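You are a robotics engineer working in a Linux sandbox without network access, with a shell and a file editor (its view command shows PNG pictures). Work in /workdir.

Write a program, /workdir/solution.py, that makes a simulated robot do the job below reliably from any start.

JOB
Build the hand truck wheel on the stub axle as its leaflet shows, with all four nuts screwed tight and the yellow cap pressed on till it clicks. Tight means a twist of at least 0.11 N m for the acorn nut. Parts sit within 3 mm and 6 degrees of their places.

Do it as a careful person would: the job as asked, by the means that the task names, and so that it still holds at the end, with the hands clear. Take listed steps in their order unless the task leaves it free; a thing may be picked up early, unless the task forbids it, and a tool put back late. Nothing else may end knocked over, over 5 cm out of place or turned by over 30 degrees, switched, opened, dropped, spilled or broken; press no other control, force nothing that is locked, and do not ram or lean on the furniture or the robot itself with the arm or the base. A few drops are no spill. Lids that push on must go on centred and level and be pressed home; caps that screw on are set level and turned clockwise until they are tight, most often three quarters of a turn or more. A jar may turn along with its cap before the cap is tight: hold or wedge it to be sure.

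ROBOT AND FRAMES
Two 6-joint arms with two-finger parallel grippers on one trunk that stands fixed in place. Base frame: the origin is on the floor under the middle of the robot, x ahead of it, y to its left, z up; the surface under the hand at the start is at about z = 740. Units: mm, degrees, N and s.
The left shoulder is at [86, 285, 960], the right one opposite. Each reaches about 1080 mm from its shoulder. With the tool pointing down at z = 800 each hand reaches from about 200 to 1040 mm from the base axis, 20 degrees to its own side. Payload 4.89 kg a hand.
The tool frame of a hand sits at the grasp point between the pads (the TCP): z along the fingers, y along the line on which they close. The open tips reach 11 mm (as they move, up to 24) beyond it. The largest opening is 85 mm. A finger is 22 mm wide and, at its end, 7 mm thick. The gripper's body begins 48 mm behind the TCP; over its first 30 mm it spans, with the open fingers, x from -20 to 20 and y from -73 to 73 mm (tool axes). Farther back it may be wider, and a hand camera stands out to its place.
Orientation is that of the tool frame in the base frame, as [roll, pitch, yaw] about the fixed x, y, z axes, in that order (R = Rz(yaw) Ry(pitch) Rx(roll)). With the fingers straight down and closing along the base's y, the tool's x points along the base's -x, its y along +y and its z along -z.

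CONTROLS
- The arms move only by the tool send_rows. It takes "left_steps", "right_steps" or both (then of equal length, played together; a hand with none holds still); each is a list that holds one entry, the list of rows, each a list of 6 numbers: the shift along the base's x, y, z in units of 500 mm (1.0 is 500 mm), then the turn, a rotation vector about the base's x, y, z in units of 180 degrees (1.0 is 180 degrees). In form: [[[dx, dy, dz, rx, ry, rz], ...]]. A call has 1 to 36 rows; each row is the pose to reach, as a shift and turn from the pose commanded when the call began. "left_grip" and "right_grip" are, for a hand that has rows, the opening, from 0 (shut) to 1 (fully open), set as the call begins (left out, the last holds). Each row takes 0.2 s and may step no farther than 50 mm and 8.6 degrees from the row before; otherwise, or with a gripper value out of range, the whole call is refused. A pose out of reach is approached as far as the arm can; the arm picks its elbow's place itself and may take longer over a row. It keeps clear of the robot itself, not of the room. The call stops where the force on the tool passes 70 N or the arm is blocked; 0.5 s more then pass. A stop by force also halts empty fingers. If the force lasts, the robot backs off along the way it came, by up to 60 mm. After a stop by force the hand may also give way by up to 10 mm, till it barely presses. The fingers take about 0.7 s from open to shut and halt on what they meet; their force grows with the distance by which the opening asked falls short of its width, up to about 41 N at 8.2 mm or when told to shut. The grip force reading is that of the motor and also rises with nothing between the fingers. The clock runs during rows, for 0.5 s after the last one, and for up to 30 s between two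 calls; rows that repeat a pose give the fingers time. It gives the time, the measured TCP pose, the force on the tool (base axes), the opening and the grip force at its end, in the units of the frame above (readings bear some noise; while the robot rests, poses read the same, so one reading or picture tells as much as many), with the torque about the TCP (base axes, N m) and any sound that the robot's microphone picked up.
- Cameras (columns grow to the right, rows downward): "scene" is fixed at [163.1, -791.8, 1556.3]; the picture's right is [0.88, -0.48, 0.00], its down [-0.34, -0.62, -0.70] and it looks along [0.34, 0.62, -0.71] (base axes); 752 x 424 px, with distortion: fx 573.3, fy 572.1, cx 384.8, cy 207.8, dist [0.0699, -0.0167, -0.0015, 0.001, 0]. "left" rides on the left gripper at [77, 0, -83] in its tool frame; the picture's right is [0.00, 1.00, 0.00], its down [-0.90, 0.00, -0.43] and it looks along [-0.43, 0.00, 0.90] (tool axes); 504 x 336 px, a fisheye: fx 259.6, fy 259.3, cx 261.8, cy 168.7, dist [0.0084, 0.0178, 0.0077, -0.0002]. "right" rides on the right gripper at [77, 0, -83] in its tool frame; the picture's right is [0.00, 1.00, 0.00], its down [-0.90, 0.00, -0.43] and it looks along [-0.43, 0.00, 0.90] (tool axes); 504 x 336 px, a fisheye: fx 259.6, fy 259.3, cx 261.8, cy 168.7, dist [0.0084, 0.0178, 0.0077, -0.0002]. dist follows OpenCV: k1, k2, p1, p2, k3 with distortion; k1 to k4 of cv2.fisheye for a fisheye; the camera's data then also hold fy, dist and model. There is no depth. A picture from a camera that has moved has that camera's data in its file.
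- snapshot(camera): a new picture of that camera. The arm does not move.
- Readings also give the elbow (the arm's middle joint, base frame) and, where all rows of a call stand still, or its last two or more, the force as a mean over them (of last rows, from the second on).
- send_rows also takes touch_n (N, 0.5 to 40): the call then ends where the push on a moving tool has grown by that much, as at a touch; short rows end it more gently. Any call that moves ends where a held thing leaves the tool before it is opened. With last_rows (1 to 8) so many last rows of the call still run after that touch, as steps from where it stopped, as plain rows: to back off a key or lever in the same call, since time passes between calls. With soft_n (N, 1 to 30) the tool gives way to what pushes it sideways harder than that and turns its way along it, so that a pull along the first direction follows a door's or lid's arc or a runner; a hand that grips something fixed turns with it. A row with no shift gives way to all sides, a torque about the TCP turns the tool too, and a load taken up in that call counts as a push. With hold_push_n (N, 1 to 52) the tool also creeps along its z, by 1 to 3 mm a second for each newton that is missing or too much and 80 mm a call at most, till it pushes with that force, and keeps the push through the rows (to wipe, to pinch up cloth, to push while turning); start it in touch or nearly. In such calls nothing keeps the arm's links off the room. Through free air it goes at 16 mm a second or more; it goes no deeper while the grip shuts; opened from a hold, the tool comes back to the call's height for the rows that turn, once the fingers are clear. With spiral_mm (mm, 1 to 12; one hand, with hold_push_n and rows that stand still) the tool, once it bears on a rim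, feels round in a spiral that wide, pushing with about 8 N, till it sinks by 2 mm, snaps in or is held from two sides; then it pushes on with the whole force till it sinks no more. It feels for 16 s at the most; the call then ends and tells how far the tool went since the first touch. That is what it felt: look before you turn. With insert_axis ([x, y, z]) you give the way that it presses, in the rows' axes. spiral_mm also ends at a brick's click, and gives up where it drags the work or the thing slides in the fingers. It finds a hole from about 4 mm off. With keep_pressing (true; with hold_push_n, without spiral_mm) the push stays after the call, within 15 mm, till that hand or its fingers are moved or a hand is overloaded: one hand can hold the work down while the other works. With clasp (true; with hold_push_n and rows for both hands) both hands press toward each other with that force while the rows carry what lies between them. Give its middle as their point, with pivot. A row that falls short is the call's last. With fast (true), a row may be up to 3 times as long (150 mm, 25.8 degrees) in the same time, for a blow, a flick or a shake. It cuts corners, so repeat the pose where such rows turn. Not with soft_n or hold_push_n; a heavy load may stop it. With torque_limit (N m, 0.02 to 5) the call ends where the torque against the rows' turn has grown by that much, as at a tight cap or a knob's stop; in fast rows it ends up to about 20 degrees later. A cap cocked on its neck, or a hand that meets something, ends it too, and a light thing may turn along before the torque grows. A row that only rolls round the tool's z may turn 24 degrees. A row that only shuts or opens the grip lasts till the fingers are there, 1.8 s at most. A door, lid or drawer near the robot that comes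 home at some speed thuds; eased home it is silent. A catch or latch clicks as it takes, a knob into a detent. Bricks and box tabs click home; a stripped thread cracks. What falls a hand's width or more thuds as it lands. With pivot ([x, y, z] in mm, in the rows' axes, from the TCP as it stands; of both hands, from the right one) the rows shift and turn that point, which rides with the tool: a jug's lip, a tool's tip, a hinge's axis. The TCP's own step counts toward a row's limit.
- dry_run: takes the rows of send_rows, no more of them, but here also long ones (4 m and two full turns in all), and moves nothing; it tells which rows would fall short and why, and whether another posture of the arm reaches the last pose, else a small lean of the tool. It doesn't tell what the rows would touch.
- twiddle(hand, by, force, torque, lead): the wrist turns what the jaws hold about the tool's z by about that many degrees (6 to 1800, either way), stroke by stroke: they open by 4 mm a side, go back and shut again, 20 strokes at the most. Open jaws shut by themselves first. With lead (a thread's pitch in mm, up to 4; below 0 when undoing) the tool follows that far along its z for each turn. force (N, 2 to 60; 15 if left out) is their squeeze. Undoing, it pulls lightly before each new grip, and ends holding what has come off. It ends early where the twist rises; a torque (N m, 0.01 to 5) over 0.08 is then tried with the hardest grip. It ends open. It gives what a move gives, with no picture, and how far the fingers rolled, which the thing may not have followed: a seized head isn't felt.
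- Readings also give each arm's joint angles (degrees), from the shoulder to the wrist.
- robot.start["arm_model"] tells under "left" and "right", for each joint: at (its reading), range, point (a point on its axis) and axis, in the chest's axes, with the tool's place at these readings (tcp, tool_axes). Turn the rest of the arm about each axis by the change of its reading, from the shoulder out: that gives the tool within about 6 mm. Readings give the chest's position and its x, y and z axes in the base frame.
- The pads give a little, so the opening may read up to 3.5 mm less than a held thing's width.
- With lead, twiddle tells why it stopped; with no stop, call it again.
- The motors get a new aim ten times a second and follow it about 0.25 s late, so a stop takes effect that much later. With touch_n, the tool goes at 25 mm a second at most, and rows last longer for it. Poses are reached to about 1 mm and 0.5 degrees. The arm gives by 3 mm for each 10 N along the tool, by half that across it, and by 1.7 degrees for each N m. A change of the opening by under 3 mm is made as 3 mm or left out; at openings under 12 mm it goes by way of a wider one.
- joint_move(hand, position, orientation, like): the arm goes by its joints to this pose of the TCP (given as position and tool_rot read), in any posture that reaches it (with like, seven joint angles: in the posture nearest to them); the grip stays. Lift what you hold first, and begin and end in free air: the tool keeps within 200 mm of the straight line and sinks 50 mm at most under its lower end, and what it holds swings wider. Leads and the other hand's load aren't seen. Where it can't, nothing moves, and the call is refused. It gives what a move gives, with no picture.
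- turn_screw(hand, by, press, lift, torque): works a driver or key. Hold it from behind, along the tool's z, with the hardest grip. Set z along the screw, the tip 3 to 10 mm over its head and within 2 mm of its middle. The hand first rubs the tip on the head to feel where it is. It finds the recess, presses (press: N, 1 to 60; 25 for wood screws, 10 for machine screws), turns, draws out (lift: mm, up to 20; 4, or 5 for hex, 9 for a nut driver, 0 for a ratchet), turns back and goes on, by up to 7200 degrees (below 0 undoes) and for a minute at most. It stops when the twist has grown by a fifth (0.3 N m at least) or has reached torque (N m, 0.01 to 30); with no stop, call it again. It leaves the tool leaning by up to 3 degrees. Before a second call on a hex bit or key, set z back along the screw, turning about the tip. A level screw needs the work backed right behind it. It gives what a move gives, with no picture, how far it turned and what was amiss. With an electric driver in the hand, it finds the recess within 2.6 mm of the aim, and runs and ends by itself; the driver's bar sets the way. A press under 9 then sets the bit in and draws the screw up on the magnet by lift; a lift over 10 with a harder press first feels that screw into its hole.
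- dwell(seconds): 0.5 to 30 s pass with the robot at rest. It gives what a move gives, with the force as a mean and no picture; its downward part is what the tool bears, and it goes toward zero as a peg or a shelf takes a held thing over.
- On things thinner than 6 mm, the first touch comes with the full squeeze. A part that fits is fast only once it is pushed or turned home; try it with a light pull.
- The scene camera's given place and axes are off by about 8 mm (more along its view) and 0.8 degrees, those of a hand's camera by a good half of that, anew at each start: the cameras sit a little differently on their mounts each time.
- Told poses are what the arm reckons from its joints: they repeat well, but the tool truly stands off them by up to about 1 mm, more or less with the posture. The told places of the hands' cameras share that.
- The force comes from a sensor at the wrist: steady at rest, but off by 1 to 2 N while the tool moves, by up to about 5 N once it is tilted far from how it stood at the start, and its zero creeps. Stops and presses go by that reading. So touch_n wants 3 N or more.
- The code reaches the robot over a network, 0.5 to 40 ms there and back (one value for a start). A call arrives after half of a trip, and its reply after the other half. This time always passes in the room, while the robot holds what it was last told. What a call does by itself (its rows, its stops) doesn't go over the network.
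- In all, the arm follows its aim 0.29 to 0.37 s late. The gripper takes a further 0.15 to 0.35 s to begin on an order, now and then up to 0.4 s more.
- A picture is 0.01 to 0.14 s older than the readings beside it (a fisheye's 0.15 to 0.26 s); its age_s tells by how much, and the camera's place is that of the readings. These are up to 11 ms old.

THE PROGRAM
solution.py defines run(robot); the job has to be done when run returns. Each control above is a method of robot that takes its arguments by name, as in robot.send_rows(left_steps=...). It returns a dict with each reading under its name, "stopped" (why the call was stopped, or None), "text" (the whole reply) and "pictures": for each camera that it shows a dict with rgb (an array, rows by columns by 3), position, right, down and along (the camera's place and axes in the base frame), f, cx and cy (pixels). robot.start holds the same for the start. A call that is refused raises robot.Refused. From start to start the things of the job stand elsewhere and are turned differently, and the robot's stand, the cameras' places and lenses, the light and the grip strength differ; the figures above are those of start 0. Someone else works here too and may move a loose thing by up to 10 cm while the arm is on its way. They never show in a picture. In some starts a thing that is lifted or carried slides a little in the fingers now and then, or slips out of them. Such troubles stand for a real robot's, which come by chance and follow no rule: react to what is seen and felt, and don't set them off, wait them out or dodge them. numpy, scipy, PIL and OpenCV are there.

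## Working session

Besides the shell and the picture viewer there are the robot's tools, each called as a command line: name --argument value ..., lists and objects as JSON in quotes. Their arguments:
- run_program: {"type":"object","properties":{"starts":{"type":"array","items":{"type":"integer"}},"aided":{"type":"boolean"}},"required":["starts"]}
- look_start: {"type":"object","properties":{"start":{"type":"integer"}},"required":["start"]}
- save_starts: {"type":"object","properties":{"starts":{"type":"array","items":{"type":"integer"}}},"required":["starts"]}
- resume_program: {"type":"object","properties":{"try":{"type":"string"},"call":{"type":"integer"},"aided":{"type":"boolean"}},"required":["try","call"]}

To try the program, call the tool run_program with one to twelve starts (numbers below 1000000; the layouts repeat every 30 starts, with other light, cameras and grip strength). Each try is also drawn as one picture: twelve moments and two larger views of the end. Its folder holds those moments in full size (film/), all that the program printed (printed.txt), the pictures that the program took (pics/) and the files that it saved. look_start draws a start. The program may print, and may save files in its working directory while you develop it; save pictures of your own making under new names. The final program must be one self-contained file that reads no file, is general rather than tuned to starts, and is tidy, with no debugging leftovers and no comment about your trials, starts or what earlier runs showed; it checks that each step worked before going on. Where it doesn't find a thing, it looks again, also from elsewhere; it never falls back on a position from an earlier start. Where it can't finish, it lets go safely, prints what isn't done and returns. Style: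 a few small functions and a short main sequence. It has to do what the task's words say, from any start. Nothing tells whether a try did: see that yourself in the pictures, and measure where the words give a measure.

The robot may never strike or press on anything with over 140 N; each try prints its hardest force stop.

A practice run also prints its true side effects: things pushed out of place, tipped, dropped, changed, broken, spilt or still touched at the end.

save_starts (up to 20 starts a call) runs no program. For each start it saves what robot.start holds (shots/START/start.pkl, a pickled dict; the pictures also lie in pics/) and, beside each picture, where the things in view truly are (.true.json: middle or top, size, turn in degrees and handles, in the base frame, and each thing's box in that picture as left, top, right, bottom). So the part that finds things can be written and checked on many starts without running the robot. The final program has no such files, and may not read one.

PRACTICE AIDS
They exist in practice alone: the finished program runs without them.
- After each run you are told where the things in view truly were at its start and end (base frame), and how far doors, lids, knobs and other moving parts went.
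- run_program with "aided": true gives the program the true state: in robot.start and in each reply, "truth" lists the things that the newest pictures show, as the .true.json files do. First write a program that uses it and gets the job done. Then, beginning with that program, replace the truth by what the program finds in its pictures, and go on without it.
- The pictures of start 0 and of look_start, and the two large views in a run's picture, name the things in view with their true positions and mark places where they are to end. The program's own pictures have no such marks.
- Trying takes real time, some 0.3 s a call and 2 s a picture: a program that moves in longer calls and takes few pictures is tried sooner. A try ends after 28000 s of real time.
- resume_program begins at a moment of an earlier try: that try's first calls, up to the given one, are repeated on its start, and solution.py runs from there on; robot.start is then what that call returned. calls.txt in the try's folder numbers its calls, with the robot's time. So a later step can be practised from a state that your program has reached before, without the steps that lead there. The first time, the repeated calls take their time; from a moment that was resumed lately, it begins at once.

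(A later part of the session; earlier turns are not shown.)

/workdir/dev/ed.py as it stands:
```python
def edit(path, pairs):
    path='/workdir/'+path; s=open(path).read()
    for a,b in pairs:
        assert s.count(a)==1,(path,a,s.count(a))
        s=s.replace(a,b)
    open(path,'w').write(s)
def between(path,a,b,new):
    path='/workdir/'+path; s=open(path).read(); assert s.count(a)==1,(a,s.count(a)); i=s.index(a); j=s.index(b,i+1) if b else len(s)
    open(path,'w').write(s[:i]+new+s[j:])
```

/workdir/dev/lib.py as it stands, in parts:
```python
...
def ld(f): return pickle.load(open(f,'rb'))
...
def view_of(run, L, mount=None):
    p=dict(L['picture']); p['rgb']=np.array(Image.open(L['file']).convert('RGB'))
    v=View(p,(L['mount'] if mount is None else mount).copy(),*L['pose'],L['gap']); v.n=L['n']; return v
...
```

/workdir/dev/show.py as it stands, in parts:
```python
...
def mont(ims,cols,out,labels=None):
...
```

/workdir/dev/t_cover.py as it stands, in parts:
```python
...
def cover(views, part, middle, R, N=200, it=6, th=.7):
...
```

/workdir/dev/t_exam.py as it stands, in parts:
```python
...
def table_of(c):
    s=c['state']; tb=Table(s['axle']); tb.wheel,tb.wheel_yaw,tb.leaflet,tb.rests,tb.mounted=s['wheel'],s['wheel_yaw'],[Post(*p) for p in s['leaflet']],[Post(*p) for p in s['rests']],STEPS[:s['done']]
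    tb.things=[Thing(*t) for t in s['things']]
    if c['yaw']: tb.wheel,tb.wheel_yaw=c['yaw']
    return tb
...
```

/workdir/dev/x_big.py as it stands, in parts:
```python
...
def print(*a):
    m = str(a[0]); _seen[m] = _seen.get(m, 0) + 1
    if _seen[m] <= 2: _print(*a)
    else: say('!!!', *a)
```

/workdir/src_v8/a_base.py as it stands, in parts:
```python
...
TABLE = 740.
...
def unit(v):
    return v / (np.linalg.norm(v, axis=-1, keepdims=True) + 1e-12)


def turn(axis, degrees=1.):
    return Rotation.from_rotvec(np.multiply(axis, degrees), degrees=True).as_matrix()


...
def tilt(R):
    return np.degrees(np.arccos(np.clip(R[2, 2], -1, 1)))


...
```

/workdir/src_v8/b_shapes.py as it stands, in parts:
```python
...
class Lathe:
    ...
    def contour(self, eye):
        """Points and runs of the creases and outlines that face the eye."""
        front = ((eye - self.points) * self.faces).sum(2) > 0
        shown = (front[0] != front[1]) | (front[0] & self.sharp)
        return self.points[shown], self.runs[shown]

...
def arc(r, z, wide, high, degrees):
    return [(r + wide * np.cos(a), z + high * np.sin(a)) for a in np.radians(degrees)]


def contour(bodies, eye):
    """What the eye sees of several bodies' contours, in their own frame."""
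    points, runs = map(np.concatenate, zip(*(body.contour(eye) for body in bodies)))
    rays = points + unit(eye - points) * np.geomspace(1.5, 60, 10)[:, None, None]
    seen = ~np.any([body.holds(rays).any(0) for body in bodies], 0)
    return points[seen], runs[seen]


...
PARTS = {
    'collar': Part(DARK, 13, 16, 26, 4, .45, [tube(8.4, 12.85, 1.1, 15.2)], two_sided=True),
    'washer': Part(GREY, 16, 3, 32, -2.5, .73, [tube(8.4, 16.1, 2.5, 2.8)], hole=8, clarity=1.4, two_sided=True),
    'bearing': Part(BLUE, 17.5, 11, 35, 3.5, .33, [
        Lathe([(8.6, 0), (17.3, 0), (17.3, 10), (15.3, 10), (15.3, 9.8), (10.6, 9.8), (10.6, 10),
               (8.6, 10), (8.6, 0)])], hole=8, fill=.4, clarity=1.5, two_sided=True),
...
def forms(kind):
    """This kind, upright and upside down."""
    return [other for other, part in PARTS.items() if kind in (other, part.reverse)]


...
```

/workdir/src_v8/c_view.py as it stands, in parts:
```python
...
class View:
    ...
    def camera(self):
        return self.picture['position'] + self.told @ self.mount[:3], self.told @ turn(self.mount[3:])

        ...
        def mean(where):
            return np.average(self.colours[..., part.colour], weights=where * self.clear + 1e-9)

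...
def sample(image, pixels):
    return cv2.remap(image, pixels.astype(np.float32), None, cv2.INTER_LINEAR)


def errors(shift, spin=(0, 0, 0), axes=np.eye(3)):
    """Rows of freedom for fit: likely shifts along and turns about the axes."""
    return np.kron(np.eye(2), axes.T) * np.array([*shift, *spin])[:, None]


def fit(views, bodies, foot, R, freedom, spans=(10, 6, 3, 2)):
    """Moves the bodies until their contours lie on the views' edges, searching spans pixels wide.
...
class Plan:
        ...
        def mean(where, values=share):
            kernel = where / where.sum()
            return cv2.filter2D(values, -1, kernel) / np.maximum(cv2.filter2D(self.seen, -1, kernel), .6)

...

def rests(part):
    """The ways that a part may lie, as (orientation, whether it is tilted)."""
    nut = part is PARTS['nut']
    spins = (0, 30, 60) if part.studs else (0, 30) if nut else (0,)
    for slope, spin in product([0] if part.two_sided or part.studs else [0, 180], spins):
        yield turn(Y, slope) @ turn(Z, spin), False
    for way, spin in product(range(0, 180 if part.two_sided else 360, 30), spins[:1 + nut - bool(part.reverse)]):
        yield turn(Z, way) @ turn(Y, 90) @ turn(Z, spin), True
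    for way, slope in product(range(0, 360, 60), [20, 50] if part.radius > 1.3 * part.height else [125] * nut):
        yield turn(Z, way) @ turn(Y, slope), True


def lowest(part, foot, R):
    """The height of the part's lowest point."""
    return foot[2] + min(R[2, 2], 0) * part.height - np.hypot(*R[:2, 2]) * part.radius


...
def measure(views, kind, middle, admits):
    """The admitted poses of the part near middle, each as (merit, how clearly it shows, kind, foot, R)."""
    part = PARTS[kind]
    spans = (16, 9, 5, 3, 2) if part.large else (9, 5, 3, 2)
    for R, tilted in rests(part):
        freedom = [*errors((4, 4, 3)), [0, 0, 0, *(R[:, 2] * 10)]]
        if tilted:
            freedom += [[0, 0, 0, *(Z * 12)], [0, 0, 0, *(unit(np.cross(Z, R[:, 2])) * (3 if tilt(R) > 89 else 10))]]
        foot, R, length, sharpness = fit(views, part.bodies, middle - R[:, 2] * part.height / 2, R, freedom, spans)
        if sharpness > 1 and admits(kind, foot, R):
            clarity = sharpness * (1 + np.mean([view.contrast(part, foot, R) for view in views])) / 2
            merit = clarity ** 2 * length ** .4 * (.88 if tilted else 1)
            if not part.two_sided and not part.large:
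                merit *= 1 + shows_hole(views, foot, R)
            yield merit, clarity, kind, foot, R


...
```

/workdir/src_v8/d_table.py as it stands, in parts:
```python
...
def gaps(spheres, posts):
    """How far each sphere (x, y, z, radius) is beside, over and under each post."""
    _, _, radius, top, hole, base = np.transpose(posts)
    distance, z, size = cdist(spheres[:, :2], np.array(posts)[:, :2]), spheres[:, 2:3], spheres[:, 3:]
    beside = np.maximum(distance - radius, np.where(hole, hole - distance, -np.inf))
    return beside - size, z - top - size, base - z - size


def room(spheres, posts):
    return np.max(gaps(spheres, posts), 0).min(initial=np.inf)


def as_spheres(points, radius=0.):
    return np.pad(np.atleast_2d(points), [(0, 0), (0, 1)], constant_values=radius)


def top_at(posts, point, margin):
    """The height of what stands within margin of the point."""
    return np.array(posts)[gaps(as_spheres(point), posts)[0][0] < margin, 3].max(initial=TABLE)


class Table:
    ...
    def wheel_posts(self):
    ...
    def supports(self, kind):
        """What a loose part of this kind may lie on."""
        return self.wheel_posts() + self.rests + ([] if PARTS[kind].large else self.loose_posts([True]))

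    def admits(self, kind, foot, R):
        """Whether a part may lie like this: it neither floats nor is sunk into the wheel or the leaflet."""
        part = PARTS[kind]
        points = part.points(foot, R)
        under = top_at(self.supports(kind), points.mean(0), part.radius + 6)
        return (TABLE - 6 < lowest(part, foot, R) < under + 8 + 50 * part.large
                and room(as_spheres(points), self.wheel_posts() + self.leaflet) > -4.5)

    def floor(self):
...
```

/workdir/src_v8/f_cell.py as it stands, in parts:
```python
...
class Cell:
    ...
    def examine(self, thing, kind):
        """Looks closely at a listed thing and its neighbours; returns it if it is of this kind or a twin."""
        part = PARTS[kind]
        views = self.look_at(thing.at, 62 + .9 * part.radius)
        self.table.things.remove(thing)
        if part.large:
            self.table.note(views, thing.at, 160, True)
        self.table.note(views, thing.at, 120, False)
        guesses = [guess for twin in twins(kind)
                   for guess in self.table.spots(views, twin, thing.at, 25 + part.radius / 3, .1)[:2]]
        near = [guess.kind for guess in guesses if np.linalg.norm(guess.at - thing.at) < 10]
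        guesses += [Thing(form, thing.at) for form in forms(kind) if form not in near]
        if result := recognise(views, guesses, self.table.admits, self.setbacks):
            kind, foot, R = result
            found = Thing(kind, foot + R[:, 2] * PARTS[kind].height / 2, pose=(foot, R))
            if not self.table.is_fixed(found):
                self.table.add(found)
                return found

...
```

```bash
cd /workdir; cat > /tmp/e2.py <<'EOF'
import sys; sys.path.insert(0,'dev')
from ed import *
edit('src/c_view.py',[('''def rests(part):
    """The ways that a part may lie, as (orientation, whether it is tilted)."""
    nut = part is PARTS['nut']
    spins = (0, 30, 60) if part.studs else (0, 30) if nut else (0,)
    for slope, spin in product([0] if part.two_sided or part.studs else [0, 180], spins):
        yield turn(Y, slope) @ turn(Z, spin), False
    for way, spin in product(range(0, 180 if part.two_sided else 360, 30), spins[:1 + nut - bool(part.reverse)]):
        yield turn(Z, way) @ turn(Y, 90) @ turn(Z, spin), True
    for way, slope in product(range(0, 360, 60), [20, 50] if part.radius > 1.3 * part.height else [125] * nut):
        yield turn(Z, way) @ turn(Y, slope), True
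''','''def cover(views, part, middle, R):
    """Moves a large, flat part until it covers most of its colour in the views: (how much, middle, R)."""
    random, best, spread = np.random.default_rng(0), np.zeros(5), np.eye(5) * 25 ** 2
    points = random.choice(part.points(-part.height / 2 * Z, np.eye(3)), 80)
    for _ in range(8):
        tries = random.multivariate_normal(best, spread, 200, method='cholesky')
        middles, turns, covered = middle + tries[:, :3], R @ turn(tries[:, 3:] @ [X, Y]), 0
        for view in views:
            pixels, rays = view.pixels(middles[:, None] + points @ turns.swapaxes(1, 2)), view.camera()[0] - middles
            facing = abs((unit(rays) * turns[..., 2]).sum(1))
            size = (facing + .64 * part.height / part.radius * np.sqrt(1 - facing ** 2)) / (rays ** 2).sum(1)
            match = (sample(view.colours, pixels)[..., part.colour] - .7) * sample(view.clear, pixels)
            covered += size * match.mean(1)
        elite = tries[np.argsort(covered)[-20:]]
        best, spread = elite.mean(0), np.cov(elite.T) + .15 * spread
    return covered.max(), middle + best[:3], R @ turn(best[3:] @ [X, Y])


def rests(views, part, middle):
    """The ways that a part may lie near middle, as (middle, orientation, likely errors of its tilt)."""
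    def tilted(way, slope, spin=0):
        return middle, turn(Z, way) @ turn(Y, slope) @ turn(Z, spin), [Z * 12, turn(Z, way) @ Y * (3 if slope > 89 else 10)]

    nut, flat = part is PARTS['nut'], part.radius > 1.3 * part.height
    spins = (0, 30, 60) if part.studs else (0, 30) if nut else (0,)
    for slope, spin in product([0] if part.two_sided or part.studs else [0, 180], spins):
        yield middle, turn(Y, slope) @ turn(Z, spin), []
    for way, spin in product(range(0, 180 if part.two_sided else 360, 30), spins[:1 + nut - bool(part.reverse)]):
        yield tilted(way, 90, spin)
    if flat and part.large:
        covers = [cover(views, part, middle, turn(Z, way) @ turn(Y, 40)) for way in range(0, 360, 60)]
        for (_, at, R), spin in product(sorted(covers, key=lambda result: -result[0])[:6 // len(spins)], spins):
            yield at, R @ turn(Z, spin), R.T[:2] * 8
    else:
        yield from (tilted(way, slope) for way in range(0, 360, 60) for slope in ([20, 50] if flat else [125] * nut))
'''),
('''    for R, tilted in rests(part):
        freedom = [*errors((4, 4, 3)), [0, 0, 0, *(R[:, 2] * 10)]]
        if tilted:
            freedom += [[0, 0, 0, *(Z * 12)], [0, 0, 0, *(unit(np.cross(Z, R[:, 2])) * (3 if tilt(R) > 89 else 10))]]
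        foot, R, length, sharpness = fit(views, part.bodies, middle - R[:, 2] * part.height / 2, R, freedom, spans)
''','''    for at, R, tilts in rests(views, part, middle):
        tilted = len(tilts) > 0
        freedom = [*errors((4, 4, 3)), *([0, 0, 0, *spin] for spin in (R[:, 2] * 10, *tilts))]
        foot, R, length, sharpness = fit(views, part.bodies, at - R[:, 2] * part.height / 2, R, freedom, spans)
''')])
EOF
python3 /tmp/e2.py; cat > dev/t_big2.py <<'EOF'
# recognition of tilted large parts from a point 25 mm off
import sys; sys.path.insert(0,'/workdir/dev')
from t_exam import *
BIG=ld('/workdir/out/bigset.pkl')
def one(c):
    cv2.setNumThreads(1)
    t=c['true']; ctr=np.array(t['centre'],float); vs=[view_of(c['run'],L) for L in c['two']]; tb=table_of(c)
    rnd=np.random.default_rng(c['n']); start=ctr+unit(rnd.normal(size=3))*30; t0=time.process_time()
    res=sorted((r for k in forms(c['kind']) for r in measure(vs,k,start,tb.admits)),key=lambda r:-r[0])
    d=lambda r:np.linalg.norm(r[3]+r[4][:,2]*PARTS[r[2]].height/2-ctr)
    f=lambda r:'%s m%.0f c%.2f d%.0f t%.0f'%(r[2][:3],r[0],r[1],d(r),tilt(r[4]))
    ok=bool(res) and d(res[0])<3.5 and abs(tilt(res[0][4])-t['tilt'])<5 and res[0][2]==c['kind']
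    seen=min(sample(v.clear,v.pixels(ctr+np.array([[(x,y,0) for x,y in arc(0,0,50,50,range(0,360,20))]]))).mean() for v in vs)
    return ok,f"{ok:d} {c['run'][1:3]}_{c['run'][9:]}:{c['n']} {c['kind']} t{t['tilt']} seen{seen:.1f} | "+' | '.join(map(f,res[:3]))+' %.1fs'%(time.process_time()-t0)
if __name__=='__main__':
    C=[c for c in BIG if 3<c['true']['tilt']<170][::int(sys.argv[1])]
    with Pool(2) as p: R=p.map(one,C)
    print('\n'.join(s for ok,s in R if not ok or '-v' in sys.argv)); print(sum(r[0] for r in R),len(R))
EOF
time python3 dev/t_big2.py 2 -v
```

```text
1 20_49:234 tire t4 seen1.0 | tir m74 c1.97 d1 t4 | tir m74 c1.97 d1 t4 | tir m74 c1.97 d1 t4 1.6s
1 20_49:252 tire t4 seen1.0 | tir m67 c1.86 d1 t4 | tir m67 c1.86 d1 t4 | tir m67 c1.86 d1 t4 1.2s
0 20_49:375 tire t5 seen1.0 |  1.3s
0 20_49:395 tire t5 seen1.0 |  1.6s
0 22_63:378 hub t4 seen1.0 |  2.7s
1 22_64:290 rim t6 seen0.9 | rim m55 c1.43 d1 t7 | rim m48 c1.34 d1 t7 | rim m48 c1.34 d1 t7 5.2s
1 22_64:327 rim t6 seen1.0 | rim m48 c1.44 d1 t6 | rim m44 c1.36 d1 t6 | rim m42 c1.35 d1 t6 5.2s
1 22_65:274 tire t11 seen1.0 | tir m63 c1.80 d1 t11 | tir m63 c1.80 d1 t11 | tir m63 c1.79 d1 t11 1.1s
0 22_66:601 tire t21 seen1.0 |  1.7s
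0 22_66:630 tire t21 seen1.0 |  0.8s
1 26_75:632 rim t13 seen1.0 | rim m74 c1.79 d2 t13 | rim m74 c1.79 d2 t13 | rim m68 c1.71 d2 t13 4.4s
0 26_75:1075 rim t13 seen1.0 |  4.3s
1 34_63:505 rim t6 seen0.9 | rim m56 c1.48 d1 t6 | rim m50 c1.40 d1 t6 | rim m48 c1.36 d1 t7 4.5s
0 34_63:575 rim t6 seen1.0 |  4.4s
1 34_63:869 rim t6 seen1.0 | rim m59 c1.55 d1 t7 | rim m59 c1.55 d1 t7 | rim m53 c1.46 d1 t7 4.1s
0 34_63:1358 rim t75 seen1.0 |  4.5s
1 34_63:1395 rim t75 seen1.0 | rim m51 c1.52 d1 t75 | rim m45 c1.43 d1 t75 | rim m44 c1.64 d5 t105 3.8s
0 34_63:1461 rim t75 seen1.0 | upt m47 c1.74 d1 t105 | upt m47 c1.74 d1 t105 | upt m47 c1.74 d1 t105 3.0s
1 34_63:1686 rim t48 seen1.0 | rim m53 c1.52 d1 t48 | rim m53 c1.52 d1 t48 | rim m49 c1.46 d1 t48 5.6s
1 34_63:1749 rim t48 seen1.0 | rim m63 c1.65 d1 t48 | rim m55 c1.54 d1 t48 | rim m55 c1.54 d1 t48 3.2s
1 34_63:1803 rim t48 seen1.0 | rim m68 c1.73 d1 t48 | rim m68 c1.73 d1 t48 | rim m61 c1.65 d1 t48 3.7s
0 34_69:221 tire t25 seen1.0 |  1.4s
0 34_81:539 tire t41 seen1.0 |  1.3s
0 34_81:572 tire t41 seen1.0 |  1.8s
0 34_81:598 tire t41 seen1.0 |  1.0s
0 34_81:656 tire t34 seen1.0 |  1.3s
0 34_81:667 tire t34 seen1.0 |  1.6s
0 34_81:700 tire t34 seen1.0 |  1.9s
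0 34_81:726 tire t35 seen1.0 |  1.3s
0 34_81:736 tire t35 seen1.0 |  1.3s
0 34_84:362 tire t34 seen1.0 |  1.4s
0 34_84:394 tire t34 seen0.9 |  1.1s
0 34_84:424 tire t34 seen1.0 |  1.2s
0 34_84:539 tire t34 seen1.0 |  1.0s
0 34_84:552 tire t34 seen1.0 |  1.5s
0 34_84:609 tire t34 seen1.0 |  1.0s
0 34_84:648 tire t36 seen0.9 |  1.2s
0 34_84:707 tire t36 seen1.0 |  1.1s
0 34_84:773 tire t36 seen0.9 |  0.9s
0 34_84:1220 tire t34 seen1.0 |  1.0s
0 34_84:1233 tire t34 seen1.0 |  1.4s
0 34_84:1300 tire t34 seen1.0 |  1.1s
0 34_84:1396 tire t35 seen1.0 |  1.6s
1 42_67:290 rim t6 seen1.0 | rim m75 c1.76 d1 t7 | rim m75 c1.76 d1 t7 | rim m64 c1.63 d1 t7 4.7s
1 42_67:342 rim t6 seen1.0 | rim m70 c1.74 d1 t7 | rim m69 c1.73 d1 t7 | rim m61 c1.62 d1 t7 4.8s
1 42_67:353 rim t6 seen1.0 | rim m68 c1.73 d1 t7 | rim m68 c1.73 d1 t7 | rim m59 c1.61 d1 t7 4.0s
0 42_69:206 hub t5 seen1.0 |  2.5s
1 42_70:294 tire t22 seen1.0 | tir m64 c1.91 d2 t23 | tir m64 c1.91 d2 t23 | tir m64 c1.90 d2 t23 0.9s
0 42_70:334 rim t6 seen1.0 |  5.3s
0 42_71:231 tire t25 seen1.0 |  1.6s
0 42_71:268 tire t25 seen1.0 |  1.0s
0 42_72:287 tire t34 seen1.0 |  0.9s
0 42_72:298 tire t34 seen1.0 |  0.9s
0 42_72:352 tire t34 seen1.0 |  0.8s
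1 42_73:285 rim t48 seen1.0 | rim m57 c1.65 d1 t48 | rim m52 c1.57 d1 t48 | rim m51 c1.56 d1 t48 3.1s
0 42_73:296 rim t48 seen1.0 | upt m52 c1.75 d5 t48 | upt m52 c1.75 d5 t48 | upt m51 c1.75 d5 t48 4.3s
0 42_73:398 rim t48 seen1.0 | rim m41 c1.60 d6 t133 | rim m41 c1.59 d6 t133 | rim m41 c1.59 d6 t133 3.0s
0 42_74:161 hub t6 seen1.0 |  2.8s
0 42_74:239 tire t34 seen1.0 |  1.2s
0 42_74:276 tire t34 seen1.0 |  1.3s
1 42_74:332 rim t6 seen1.0 | rim m78 c1.81 d1 t7 | rim m77 c1.81 d1 t7 | rim m68 c1.69 d1 t7 5.0s
1 42_74:349 rim t6 seen1.0 | rim m73 c1.82 d1 t6 | rim m73 c1.82 d1 t7 | rim m63 c1.69 d1 t7 5.5s
0 42_75:165 hub t4 seen1.0 |  2.1s
1 42_75:243 tire t10 seen1.0 | tir m51 c1.59 d1 t10 | tir m51 c1.59 d1 t10 | tir m51 c1.59 d1 t10 1.7s
1 42_75:315 rim t12 seen1.0 | rim m50 c1.48 d2 t13 | rim m50 c1.48 d2 t13 | rim m44 c1.39 d2 t13 3.9s
1 42_76:282 rim t12 seen1.0 | rim m99 c2.00 d2 t12 | rim m88 c1.88 d2 t12 | rim m88 c1.88 d2 t12 4.3s
1 42_76:329 rim t12 seen1.0 | rim m65 c1.64 d1 t12 | rim m58 c1.54 d1 t12 | rim m56 c1.52 d1 t12 4.8s
0 42_77:234 tire t25 seen1.0 |  1.7s
1 42_77:306 rim t12 seen0.9 | rim m67 c1.72 d1 t13 | rim m66 c1.71 d1 t13 | rim m58 c1.60 d1 t13 5.6s
0 42_78:215 tire t36 seen1.0 |  1.3s
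24 70
real	1m33.190s
user	3m2.394s
sys	0m0.497s
```

```bash
cd /workdir; cat > /tmp/d1.py <<'EOF'
import sys; sys.path.insert(0,'/workdir/dev')
from t_exam import *
BIG=ld('/workdir/out/bigset.pkl')
def one(c):
    cv2.setNumThreads(1)
    t=c['true']; ctr=np.array(t['centre'],float); vs=[view_of(c['run'],L) for L in c['two']]; tb=table_of(c)
    rnd=np.random.default_rng(c['n']); start=ctr+unit(rnd.normal(size=3))*30; t0=time.process_time()
    res=sorted((r for r in measure(vs,c['kind'],start,lambda *a:True)),key=lambda r:-r[0])
    d=lambda r:np.linalg.norm(r[3]+r[4][:,2]*PARTS[r[2]].height/2-ctr)
    if not res: return 'none'
    r=res[0]; part=PARTS[r[2]]; P=part.points(r[3],r[4]); W=tb.wheel_posts(); g=np.max(gaps(as_spheres(P),W),0).min(0)
    return f"{c['run'][1:3]}_{c['run'][9:]}:{c['n']} {c['kind']} t{t['tilt']} done{c['state']['done']} | "+'m%.0f c%.2f d%.0f t%.0f'%(r[0],r[1],d(r),tilt(r[4]))+' low %.1f pts %.1f room %.1f %s'%(lowest(part,r[3],r[4])-TABLE,P[:,2].min()-TABLE,g.min(),np.round(np.array(W[g.argmin()])-[*tb.axle[:2],0,740,0,740]))+str(tb.admits(r[2],r[3],r[4]))
C=[c for c in BIG if 3<c['true']['tilt']<170 and c['kind']!='rim'][::2]
with Pool(2) as p: print('\n'.join(p.map(one,C)))
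EOF
python3 /tmp/d1.py
```

```text
20_49:234 tire t4 done6 | m74 c1.97 d1 t4 low -0.4 pts 1.6 room 234.2 [  40.  -60.   13.    8.    0. -740.]True
20_49:252 tire t4 done6 | m67 c1.86 d1 t4 low -0.3 pts 1.7 room 234.6 [  40.  -60.   13.    8.    0. -740.]True
20_49:375 tire t5 done6 | m81 c2.03 d2 t5 low -1.8 pts 0.4 room -16.0 [ 0.  0. 52. 68.  0. 33.]False
20_49:395 tire t5 done6 | m84 c2.05 d1 t4 low -1.1 pts 1.0 room -15.4 [ 0.  0. 52. 68.  0. 33.]False
none
22_65:279 tire t11 done6 | m69 c1.81 d1 t11 low -3.2 pts 0.6 room -3.2 [ 0.  0. 62. 43.  0. 33.]True
22_66:624 tire t21 done6 | m55 c1.63 d2 t21 low 16.4 pts 22.4 room -4.6 [ 0.  0. 62. 43.  0. 33.]False
34_69:216 tire t25 done6 | m62 c1.86 d1 t25 low -6.2 pts 0.4 room -3.0 [ 0.  0. 52. 68.  0. 33.]False
34_81:539 tire t41 done6 | m54 c1.71 d1 t41 low -9.2 pts -1.3 room -1.0 [   0.    0.    8.   98.    0. -740.]False
34_81:572 tire t41 done6 | m59 c1.71 d1 t41 low -9.4 pts -1.4 room 0.5 [   0.    0.    8.   98.    0. -740.]False
34_81:598 tire t41 done6 | m65 c1.82 d1 t41 low -9.1 pts -1.1 room -0.5 [   0.    0.    8.   98.    0. -740.]False
34_81:656 tire t34 done6 | m59 c1.77 d1 t34 low -8.2 pts -0.8 room 0.0 [-27. -28.   4.  85.   0.  68.]False
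34_81:667 tire t34 done6 | m53 c1.62 d1 t34 low -6.9 pts 0.4 room -1.0 [-27. -28.   4.  85.   0.  68.]False
34_81:700 tire t34 done6 | m30 c1.25 d2 t35 low -8.6 pts -1.2 room -1.8 [ 26. -27.   4.  85.   0.  68.]False
34_81:726 tire t35 done6 | m61 c1.82 d1 t36 low -9.0 pts -1.3 room 0.8 [ -38.   58.    8.   13.    0. -740.]False
34_81:736 tire t35 done6 | m68 c1.83 d1 t36 low -8.6 pts -0.9 room 1.0 [ -38.   58.    8.   13.    0. -740.]False
34_84:362 tire t34 done6 | m53 c1.72 d2 t34 low -8.4 pts -1.0 room 1.0 [ 0.  0. 52. 68.  0. 33.]False
34_84:394 tire t34 done6 | m35 c1.32 d2 t34 low -8.6 pts -1.2 room 0.6 [-27. -26.   4.  85.   0.  68.]False
34_84:424 tire t34 done6 | m48 c1.57 d2 t34 low -7.7 pts -0.2 room -0.4 [ 0.  0. 52. 68.  0. 33.]False
34_84:539 tire t34 done6 | m47 c1.59 d1 t34 low -8.2 pts -0.8 room -2.4 [-26.  28.   4.  85.   0.  68.]False
34_84:552 tire t34 done6 | m36 c1.42 d1 t34 low -7.9 pts -0.5 room -1.4 [-26.  28.   4.  85.   0.  68.]False
34_84:609 tire t34 done6 | m38 c1.36 d1 t34 low -7.6 pts -0.2 room 0.4 [ 0.  0. 52. 68.  0. 33.]False
34_84:648 tire t36 done6 | m33 c1.36 d1 t36 low -8.0 pts -0.3 room -0.7 [ 0.  0. 62. 43.  0. 33.]False
34_84:707 tire t36 done6 | m44 c1.54 d1 t35 low -8.6 pts -1.2 room -4.0 [-26.  28.   4.  85.   0.  68.]False
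34_84:773 tire t36 done6 | m42 c1.43 d1 t36 low -8.5 pts -0.8 room -1.4 [ 0.  0. 52. 68.  0. 33.]False
34_84:1220 tire t34 done6 | m46 c1.59 d1 t34 low -7.9 pts -0.5 room 0.7 [-26.  28.   4.  85.   0.  68.]False
34_84:1233 tire t34 done6 | m40 c1.51 d1 t35 low -8.7 pts -1.1 room -0.7 [-26.  28.   4.  85.   0.  68.]False
34_84:1300 tire t34 done6 | m48 c1.52 d1 t34 low -7.9 pts -0.3 room 0.5 [ 0.  0. 52. 68.  0. 33.]False
34_84:1396 tire t35 done6 | m50 c1.54 d1 t35 low -8.1 pts -0.7 room 1.0 [ 0.  0. 52. 68.  0. 33.]False
none
42_70:294 tire t22 done6 | m64 c1.91 d2 t23 low 13.0 pts 19.2 room -4.2 [ 0.  0. 62. 43.  0. 33.]True
42_71:236 tire t25 done6 | m63 c1.85 d1 t25 low -6.9 pts -0.4 room 0.6 [ 0.  0. 52. 68.  0. 33.]False
42_71:289 tire t25 done6 | m73 c1.89 d1 t25 low -6.8 pts -0.3 room -3.5 [-28.  27.   4.  85.   0.  68.]False
42_72:293 tire t34 done6 | m75 c2.00 d1 t34 low -8.9 pts -1.6 room 2.3 [-27.  27.   4.  85.   0.  68.]False
42_72:330 tire t34 done6 | m74 c1.98 d0 t34 low -8.5 pts -1.1 room 2.4 [-27.  27.   4.  85.   0.  68.]False
42_72:394 tire t34 done6 | m71 c1.99 d0 t34 low -8.7 pts -1.3 room 0.4 [-27.  27.   4.  85.   0.  68.]False
none
42_74:244 tire t34 done6 | m105 c2.34 d1 t34 low -6.8 pts 0.5 room 3.5 [-28.  27.   4.  85.   0.  68.]False
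42_74:297 tire t34 done6 | m81 c2.11 d1 t34 low -7.4 pts 0.1 room 0.6 [-28.  27.   4.  85.   0.  68.]False
none
42_75:243 tire t10 done6 | m51 c1.59 d1 t10 low -3.4 pts 0.1 room -3.4 [ 0.  0. 62. 43.  0. 33.]True
42_77:234 tire t25 done6 | m87 c2.21 d1 t25 low -7.4 pts -0.9 room -3.0 [ 0.  0. 52. 68.  0. 33.]False
42_78:220 tire t36 done6 | m78 c2.03 d1 t35 low -7.4 pts 0.2 room -1.0 [ 0.  0. 52. 68.  0. 33.]False
```

```bash
cd /workdir; cat > /tmp/e3.py <<'EOF'
import sys; sys.path.insert(0,'dev')
from ed import *
edit('src/d_table.py',[('''        points = part.points(foot, R)
        under = top_at(self.supports(kind), points.mean(0), part.radius + 6)
        return (TABLE - 6 < lowest(part, foot, R) < under + 8 + 50 * part.large
                and room(as_spheres(points), self.wheel_posts() + self.leaflet) > -4.5)
''','''        points, slack = part.points(foot, R), 2 if part.large else 1
        under = top_at(self.supports(kind), points.mean(0), part.radius + 6)
        return (TABLE - 6 * slack < lowest(part, foot, R) < under + 8 + 50 * part.large
                and room(as_spheres(points), self.wheel_posts() + self.leaflet) > -4.5 * slack)
''')])
edit('src/c_view.py',[("    if flat and part.large:\n","    if part.large:\n")])
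EOF
python3 /tmp/e3.py; time python3 dev/t_big2.py 2
```

```text
0 20_49:375 tire t5 seen1.0 |  1.1s
0 20_49:395 tire t5 seen1.0 |  0.8s
0 22_63:378 hub t4 seen1.0 |  5.3s
0 26_75:1075 rim t13 seen1.0 |  2.9s
0 34_63:1358 rim t75 seen1.0 | upt m49 c1.80 d2 t106 | upt m49 c1.80 d2 t106 | upt m49 c1.79 d2 t106 2.5s
0 34_63:1461 rim t75 seen1.0 | upt m47 c1.74 d1 t105 | upt m47 c1.74 d1 t105 | upt m47 c1.74 d1 t105 3.9s
0 42_70:334 rim t6 seen1.0 | rim m24 c0.96 d9 t0 | rim m22 c0.94 d10 t0 | upt m22 c1.06 d11 t0 3.7s
0 42_73:398 rim t48 seen1.0 | rim m41 c1.60 d6 t133 | rim m41 c1.59 d6 t133 | rim m41 c1.59 d6 t133 3.7s
0 42_75:165 hub t4 seen1.0 |  3.4s
61 70
real	1m30.748s
user	2m56.884s
sys	0m0.439s
```

```bash
cd /workdir; cat > /tmp/d2.py <<'EOF'
import sys; sys.path.insert(0,'/workdir/dev')
from t_exam import *
BIG=ld('/workdir/out/bigset.pkl')
ims=[]
for name in sys.argv[1:]:
    c=next(c for c in BIG if f"{c['run'][1:3]}_{c['run'][9:]}:{c['n']}"==name)
    t=c['true']; ctr=np.array(t['centre'],float); vs=[view_of(c['run'],L) for L in c['two']]; tb=table_of(c)
    rnd=np.random.default_rng(c['n']); start=ctr+unit(rnd.normal(size=3))*30
    part=PARTS[c['kind']]
    print(name,t)
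    for at,R,tl in rests(vs,part,start):
        if len(tl)==2 and abs(tilt(R)-90)>.1: print('  seed d%.0f t%.0f'%(np.linalg.norm(at-ctr),tilt(R)),end='')
    res=sorted((r for r in measure(vs,c['kind'],start,lambda *a:True)),key=lambda r:-r[0])
    print()
    for r in res[:3]: print('  m%.0f c%.2f d%.0f t%.0f'%(r[0],r[1],np.linalg.norm(r[3]+r[4][:,2]*part.height/2-ctr),tilt(r[4])),tb.admits(*r[2:]))
    for v in vs:
        im=v.picture['rgb'].copy()
        if res:
            r=res[0]; P,_=contour(part.bodies,(v.camera()[0]-r[3])@r[4])
            for w in v.pixels(P@r[4].T+r[3]): cv2.circle(im,tuple(int(a) for a in w),1,(0,255,0),-1)
        ims.append(im)
mont(ims,4,'/workdir/out/m1.png')
EOF
python3 /tmp/d2.py 22_63:378 42_75:165 42_70:334 42_73:398 26_75:1075 42_73:296
```

```text
22_63:378 {'name': 'wheel hub', 'centre': [674.0, -97.0, 770.0], 'size': [124.0, 124.0, 53.0], 'yaw': -30.0, 'tilt': 4, 'foot_top_z': [738.0, 802.0]}
  seed d21 t65  seed d21 t65  seed d21 t65  seed d34 t49  seed d34 t49  seed d34 t49
42_75:165 {'name': 'wheel hub', 'centre': [487.0, -223.0, 771.0], 'size': [124.0, 124.0, 53.0], 'yaw': 70.0, 'tilt': 4, 'foot_top_z': [738.0, 804.0]}
  seed d40 t40  seed d40 t40  seed d40 t40  seed d68 t107  seed d68 t107  seed d68 t107
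42_70:334 {'name': 'rim plate', 'centre': [639.0, -157.0, 829.0], 'size': [124.0, 124.0, 12.0], 'yaw': 166.0, 'tilt': 6, 'foot_top_z': [815.0, 842.0]}
  seed d33 t44  seed d33 t44  seed d33 t44  seed d41 t52  seed d41 t52  seed d41 t52
  m24 c0.96 d9 t0 True
  m22 c0.94 d10 t0 True
  m22 c0.92 d10 t0 True
42_73:398 {'name': 'rim plate', 'centre': [524.0, -273.0, 784.0], 'size': [124.0, 124.0, 12.0], 'yaw': 85.0, 'tilt': 48, 'foot_top_z': [726.0, 843.0]}
  seed d3 t139  seed d3 t139  seed d3 t139  seed d3 t137  seed d3 t137  seed d3 t137
  m41 c1.60 d6 t133 True
  m41 c1.59 d6 t133 True
  m41 c1.59 d6 t133 True
26_75:1075 {'name': 'rim plate', 'centre': [562.0, -149.0, 827.0], 'size': [124.0, 124.0, 12.0], 'yaw': -26.0, 'tilt': 13, 'foot_top_z': [807.0, 847.0]}
  seed d28 t151  seed d28 t151  seed d28 t151  seed d27 t152  seed d27 t152  seed d27 t152
  m13 c0.92 d32 t152 False
  m13 c0.92 d32 t152 False
  m13 c0.92 d33 t152 False
42_73:296 {'name': 'rim plate', 'centre': [524.0, -273.0, 784.0], 'size': [124.0, 124.0, 12.0], 'yaw': 85.0, 'tilt': 48, 'foot_top_z': [726.0, 843.0]}
  seed d2 t50  seed d2 t50  seed d2 t50  seed d3 t50  seed d3 t50  seed d3 t50
  m64 c1.71 d1 t48 True
  m63 c1.71 d1 t48 True
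  m63 c1.71 d1 t48 True
```

View /workdir/out/m1.png

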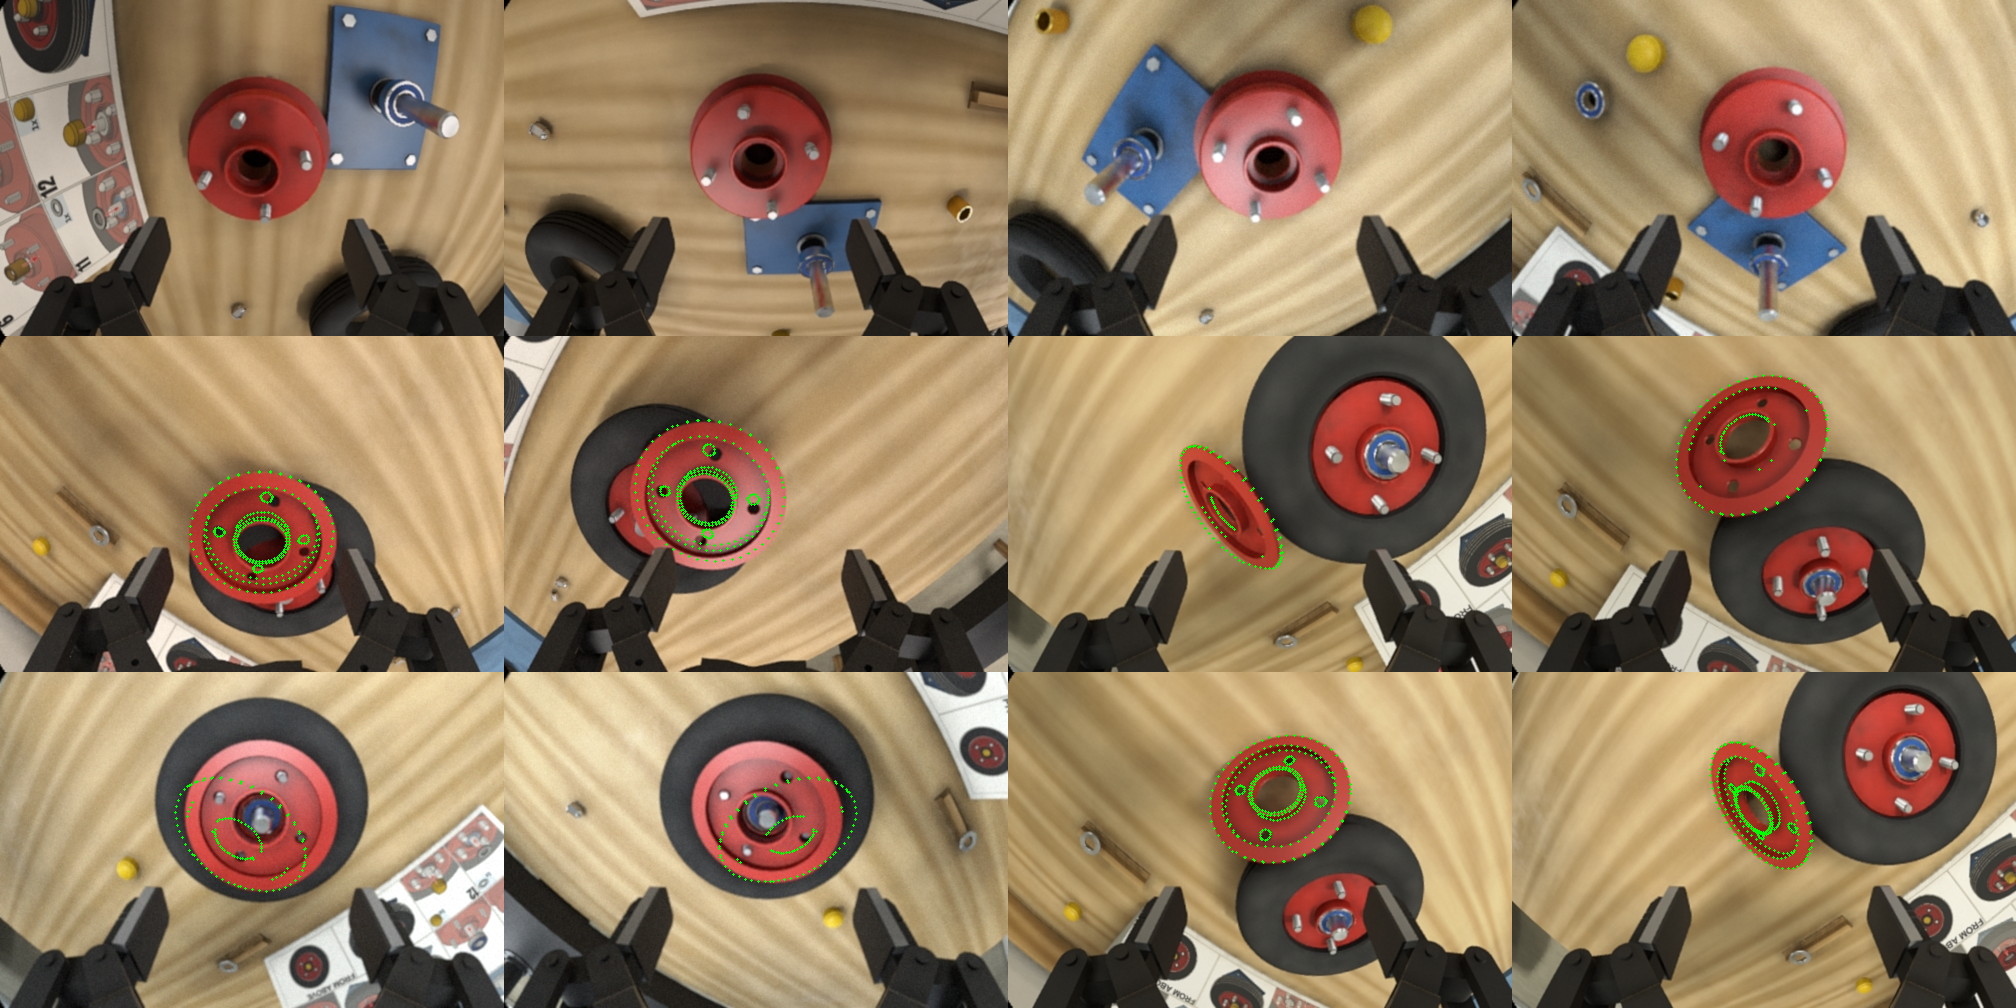

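```bash
cd /workdir; cat > /tmp/e4.py <<'EOF'
import sys; sys.path.insert(0,'dev')
from ed import *
edit('src/c_view.py',[("    return covered.max(), middle + best[:3], R @ turn(best[3:] @ [X, Y])\n",
"    R = R @ turn(best[3:] @ [X, Y])\n    return covered.max(), middle + best[:3], R @ turn(X, 180 * (R[2, 2] < 0))\n"),
("match = (sample(view.colours, pixels)[..., part.colour] - .7) * sample(view.clear, pixels)","match = (sample(view.colours, pixels)[..., part.colour] ** .5 - .6) * sample(view.clear, pixels)")])
EOF
python3 /tmp/e4.py; time python3 dev/t_big2.py 2; sed -i 's/\*\* .5 - .6)/** .5 - .7)/' src/c_view.py; python3 dev/t_big2.py 2
```

```text
0 20_49:375 tire t5 seen1.0 |  1.0s
0 20_49:395 tire t5 seen1.0 |  0.9s
0 22_63:378 hub t4 seen1.0 |  6.1s
0 42_70:334 rim t6 seen1.0 | upt m39 c1.51 d6 t7 | upt m39 c1.49 d6 t7 | upt m38 c1.47 d6 t7 4.8s
0 42_75:165 hub t4 seen1.0 |  3.8s
0 42_77:306 rim t12 seen0.9 | upt m48 c1.68 d7 t12 | upt m48 c1.67 d7 t12 | upt m47 c1.66 d7 t12 3.3s
64 70
0 20_49:375 tire t5 seen1.0 |  0.8s
0 20_49:395 tire t5 seen1.0 |  1.4s
0 22_63:378 hub t4 seen1.0 |  6.3s
0 42_70:334 rim t6 seen1.0 | rim m24 c0.96 d9 t0 | rim m22 c0.94 d10 t0 | upt m22 c1.06 d11 t0 4.4s
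0 42_75:165 hub t4 seen1.0 |  3.0s
65 70
real	1m38.004s
user	3m11.340s
sys	0m0.647s
```

```bash
cd /workdir; cat > /tmp/e5.py <<'EOF'
import sys; sys.path.insert(0,'dev')
from ed import *
between('src/c_view.py','def cover(views','def lowest(','''def cover(views, part, middle, R):
    """Moves a large part's middle and tilts it until it covers the most of its colour in the views."""
    random, best, spread = np.random.default_rng(0), np.zeros(5), np.eye(5) * 25 ** 2
    points = part.points(-part.height / 2 * Z, np.eye(3))
    points = random.choice(points[np.hypot(*points[:, :2].T) > part.radius / 2], 80)
    for _ in range(8):
        tries = random.multivariate_normal(best, spread, 200, method='cholesky')
        middles, turns, covered = middle + tries[:, :3], R @ turn(tries[:, 3:] @ [X, Y]), 0
        for view in views:
            pixels, rays = view.pixels(middles[:, None] + points @ turns.swapaxes(1, 2)), view.camera()[0] - middles
            facing = abs((unit(rays) * turns[..., 2]).sum(1))
            size = (facing + .64 * part.height / part.radius * np.sqrt(1 - facing ** 2)) / (rays ** 2).sum(1)
            match = (sample(view.colours, pixels)[..., part.colour] ** .5 - .7) * sample(view.clear, pixels)
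            covered += size * match.mean(1)
        elite = tries[np.argsort(covered)[-20:]]
        best, spread = elite.mean(0), np.cov(elite.T) + .15 * spread
    R = R @ turn(best[3:] @ [X, Y])
    return middle + best[:3], R @ turn(X, 180 * (R[2, 2] < 0))


def rests(views, part, middle):
    """The ways that a part may lie near middle, as (middle, orientation, likely errors of its tilt)."""
    def tilted(way, slope, spin=0):
        frame = turn(Z, way)
        return middle, frame @ turn(Y, slope) @ turn(Z, spin), [12 * Z, frame @ Y * (3 if slope > 89 else 10)]

    nut = part is PARTS['nut']
    spins = (0, 30, 60) if part.studs else (0, 30) if nut else (0,)
    for slope, spin in product([0] if part.two_sided or part.studs else [0, 180], spins):
        yield middle, turn(Y, slope) @ turn(Z, spin), []
    for way, spin in product(range(0, 180 if part.two_sided else 360, 30), spins[:1 + nut - bool(part.reverse)]):
        yield tilted(way, 90, spin)
    for way in range(0, 360, 90 if part.large else 60):
        if part.large:
            at, R = cover(views, part, *tilted(way, 30)[:2])
            yield from ((at, R @ turn(Z, spin), 8 * R.T[:2]) for spin in spins)
        else:
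            yield from (tilted(way, slope) for slope in ([20, 50] if part.radius > 1.3 * part.height else [125] * nut))


''')
EOF
python3 /tmp/e5.py; time python3 dev/t_big2.py 2
```

```text
0 20_49:375 tire t5 seen1.0 |  0.7s
0 20_49:395 tire t5 seen1.0 |  0.8s
0 26_75:1075 rim t13 seen1.0 | upt m25 c1.23 d4 t5 | rim m20 c0.93 d9 t14 | upt m20 c1.06 d15 t16 5.3s
0 34_81:700 tire t34 seen1.0 | tir m29 c1.23 d11 t34 | tir m28 c1.22 d11 t34 | tir m28 c1.20 d11 t34 0.9s
0 42_69:206 hub t5 seen1.0 |  6.5s
0 42_70:334 rim t6 seen1.0 | rim m24 c0.96 d9 t0 | rim m22 c0.94 d10 t0 | upt m22 c1.06 d11 t0 6.6s
0 42_74:161 hub t6 seen1.0 |  7.6s
0 42_75:165 hub t4 seen1.0 |  5.9s
62 70
real	2m0.516s
user	3m56.869s
sys	0m0.523s
```

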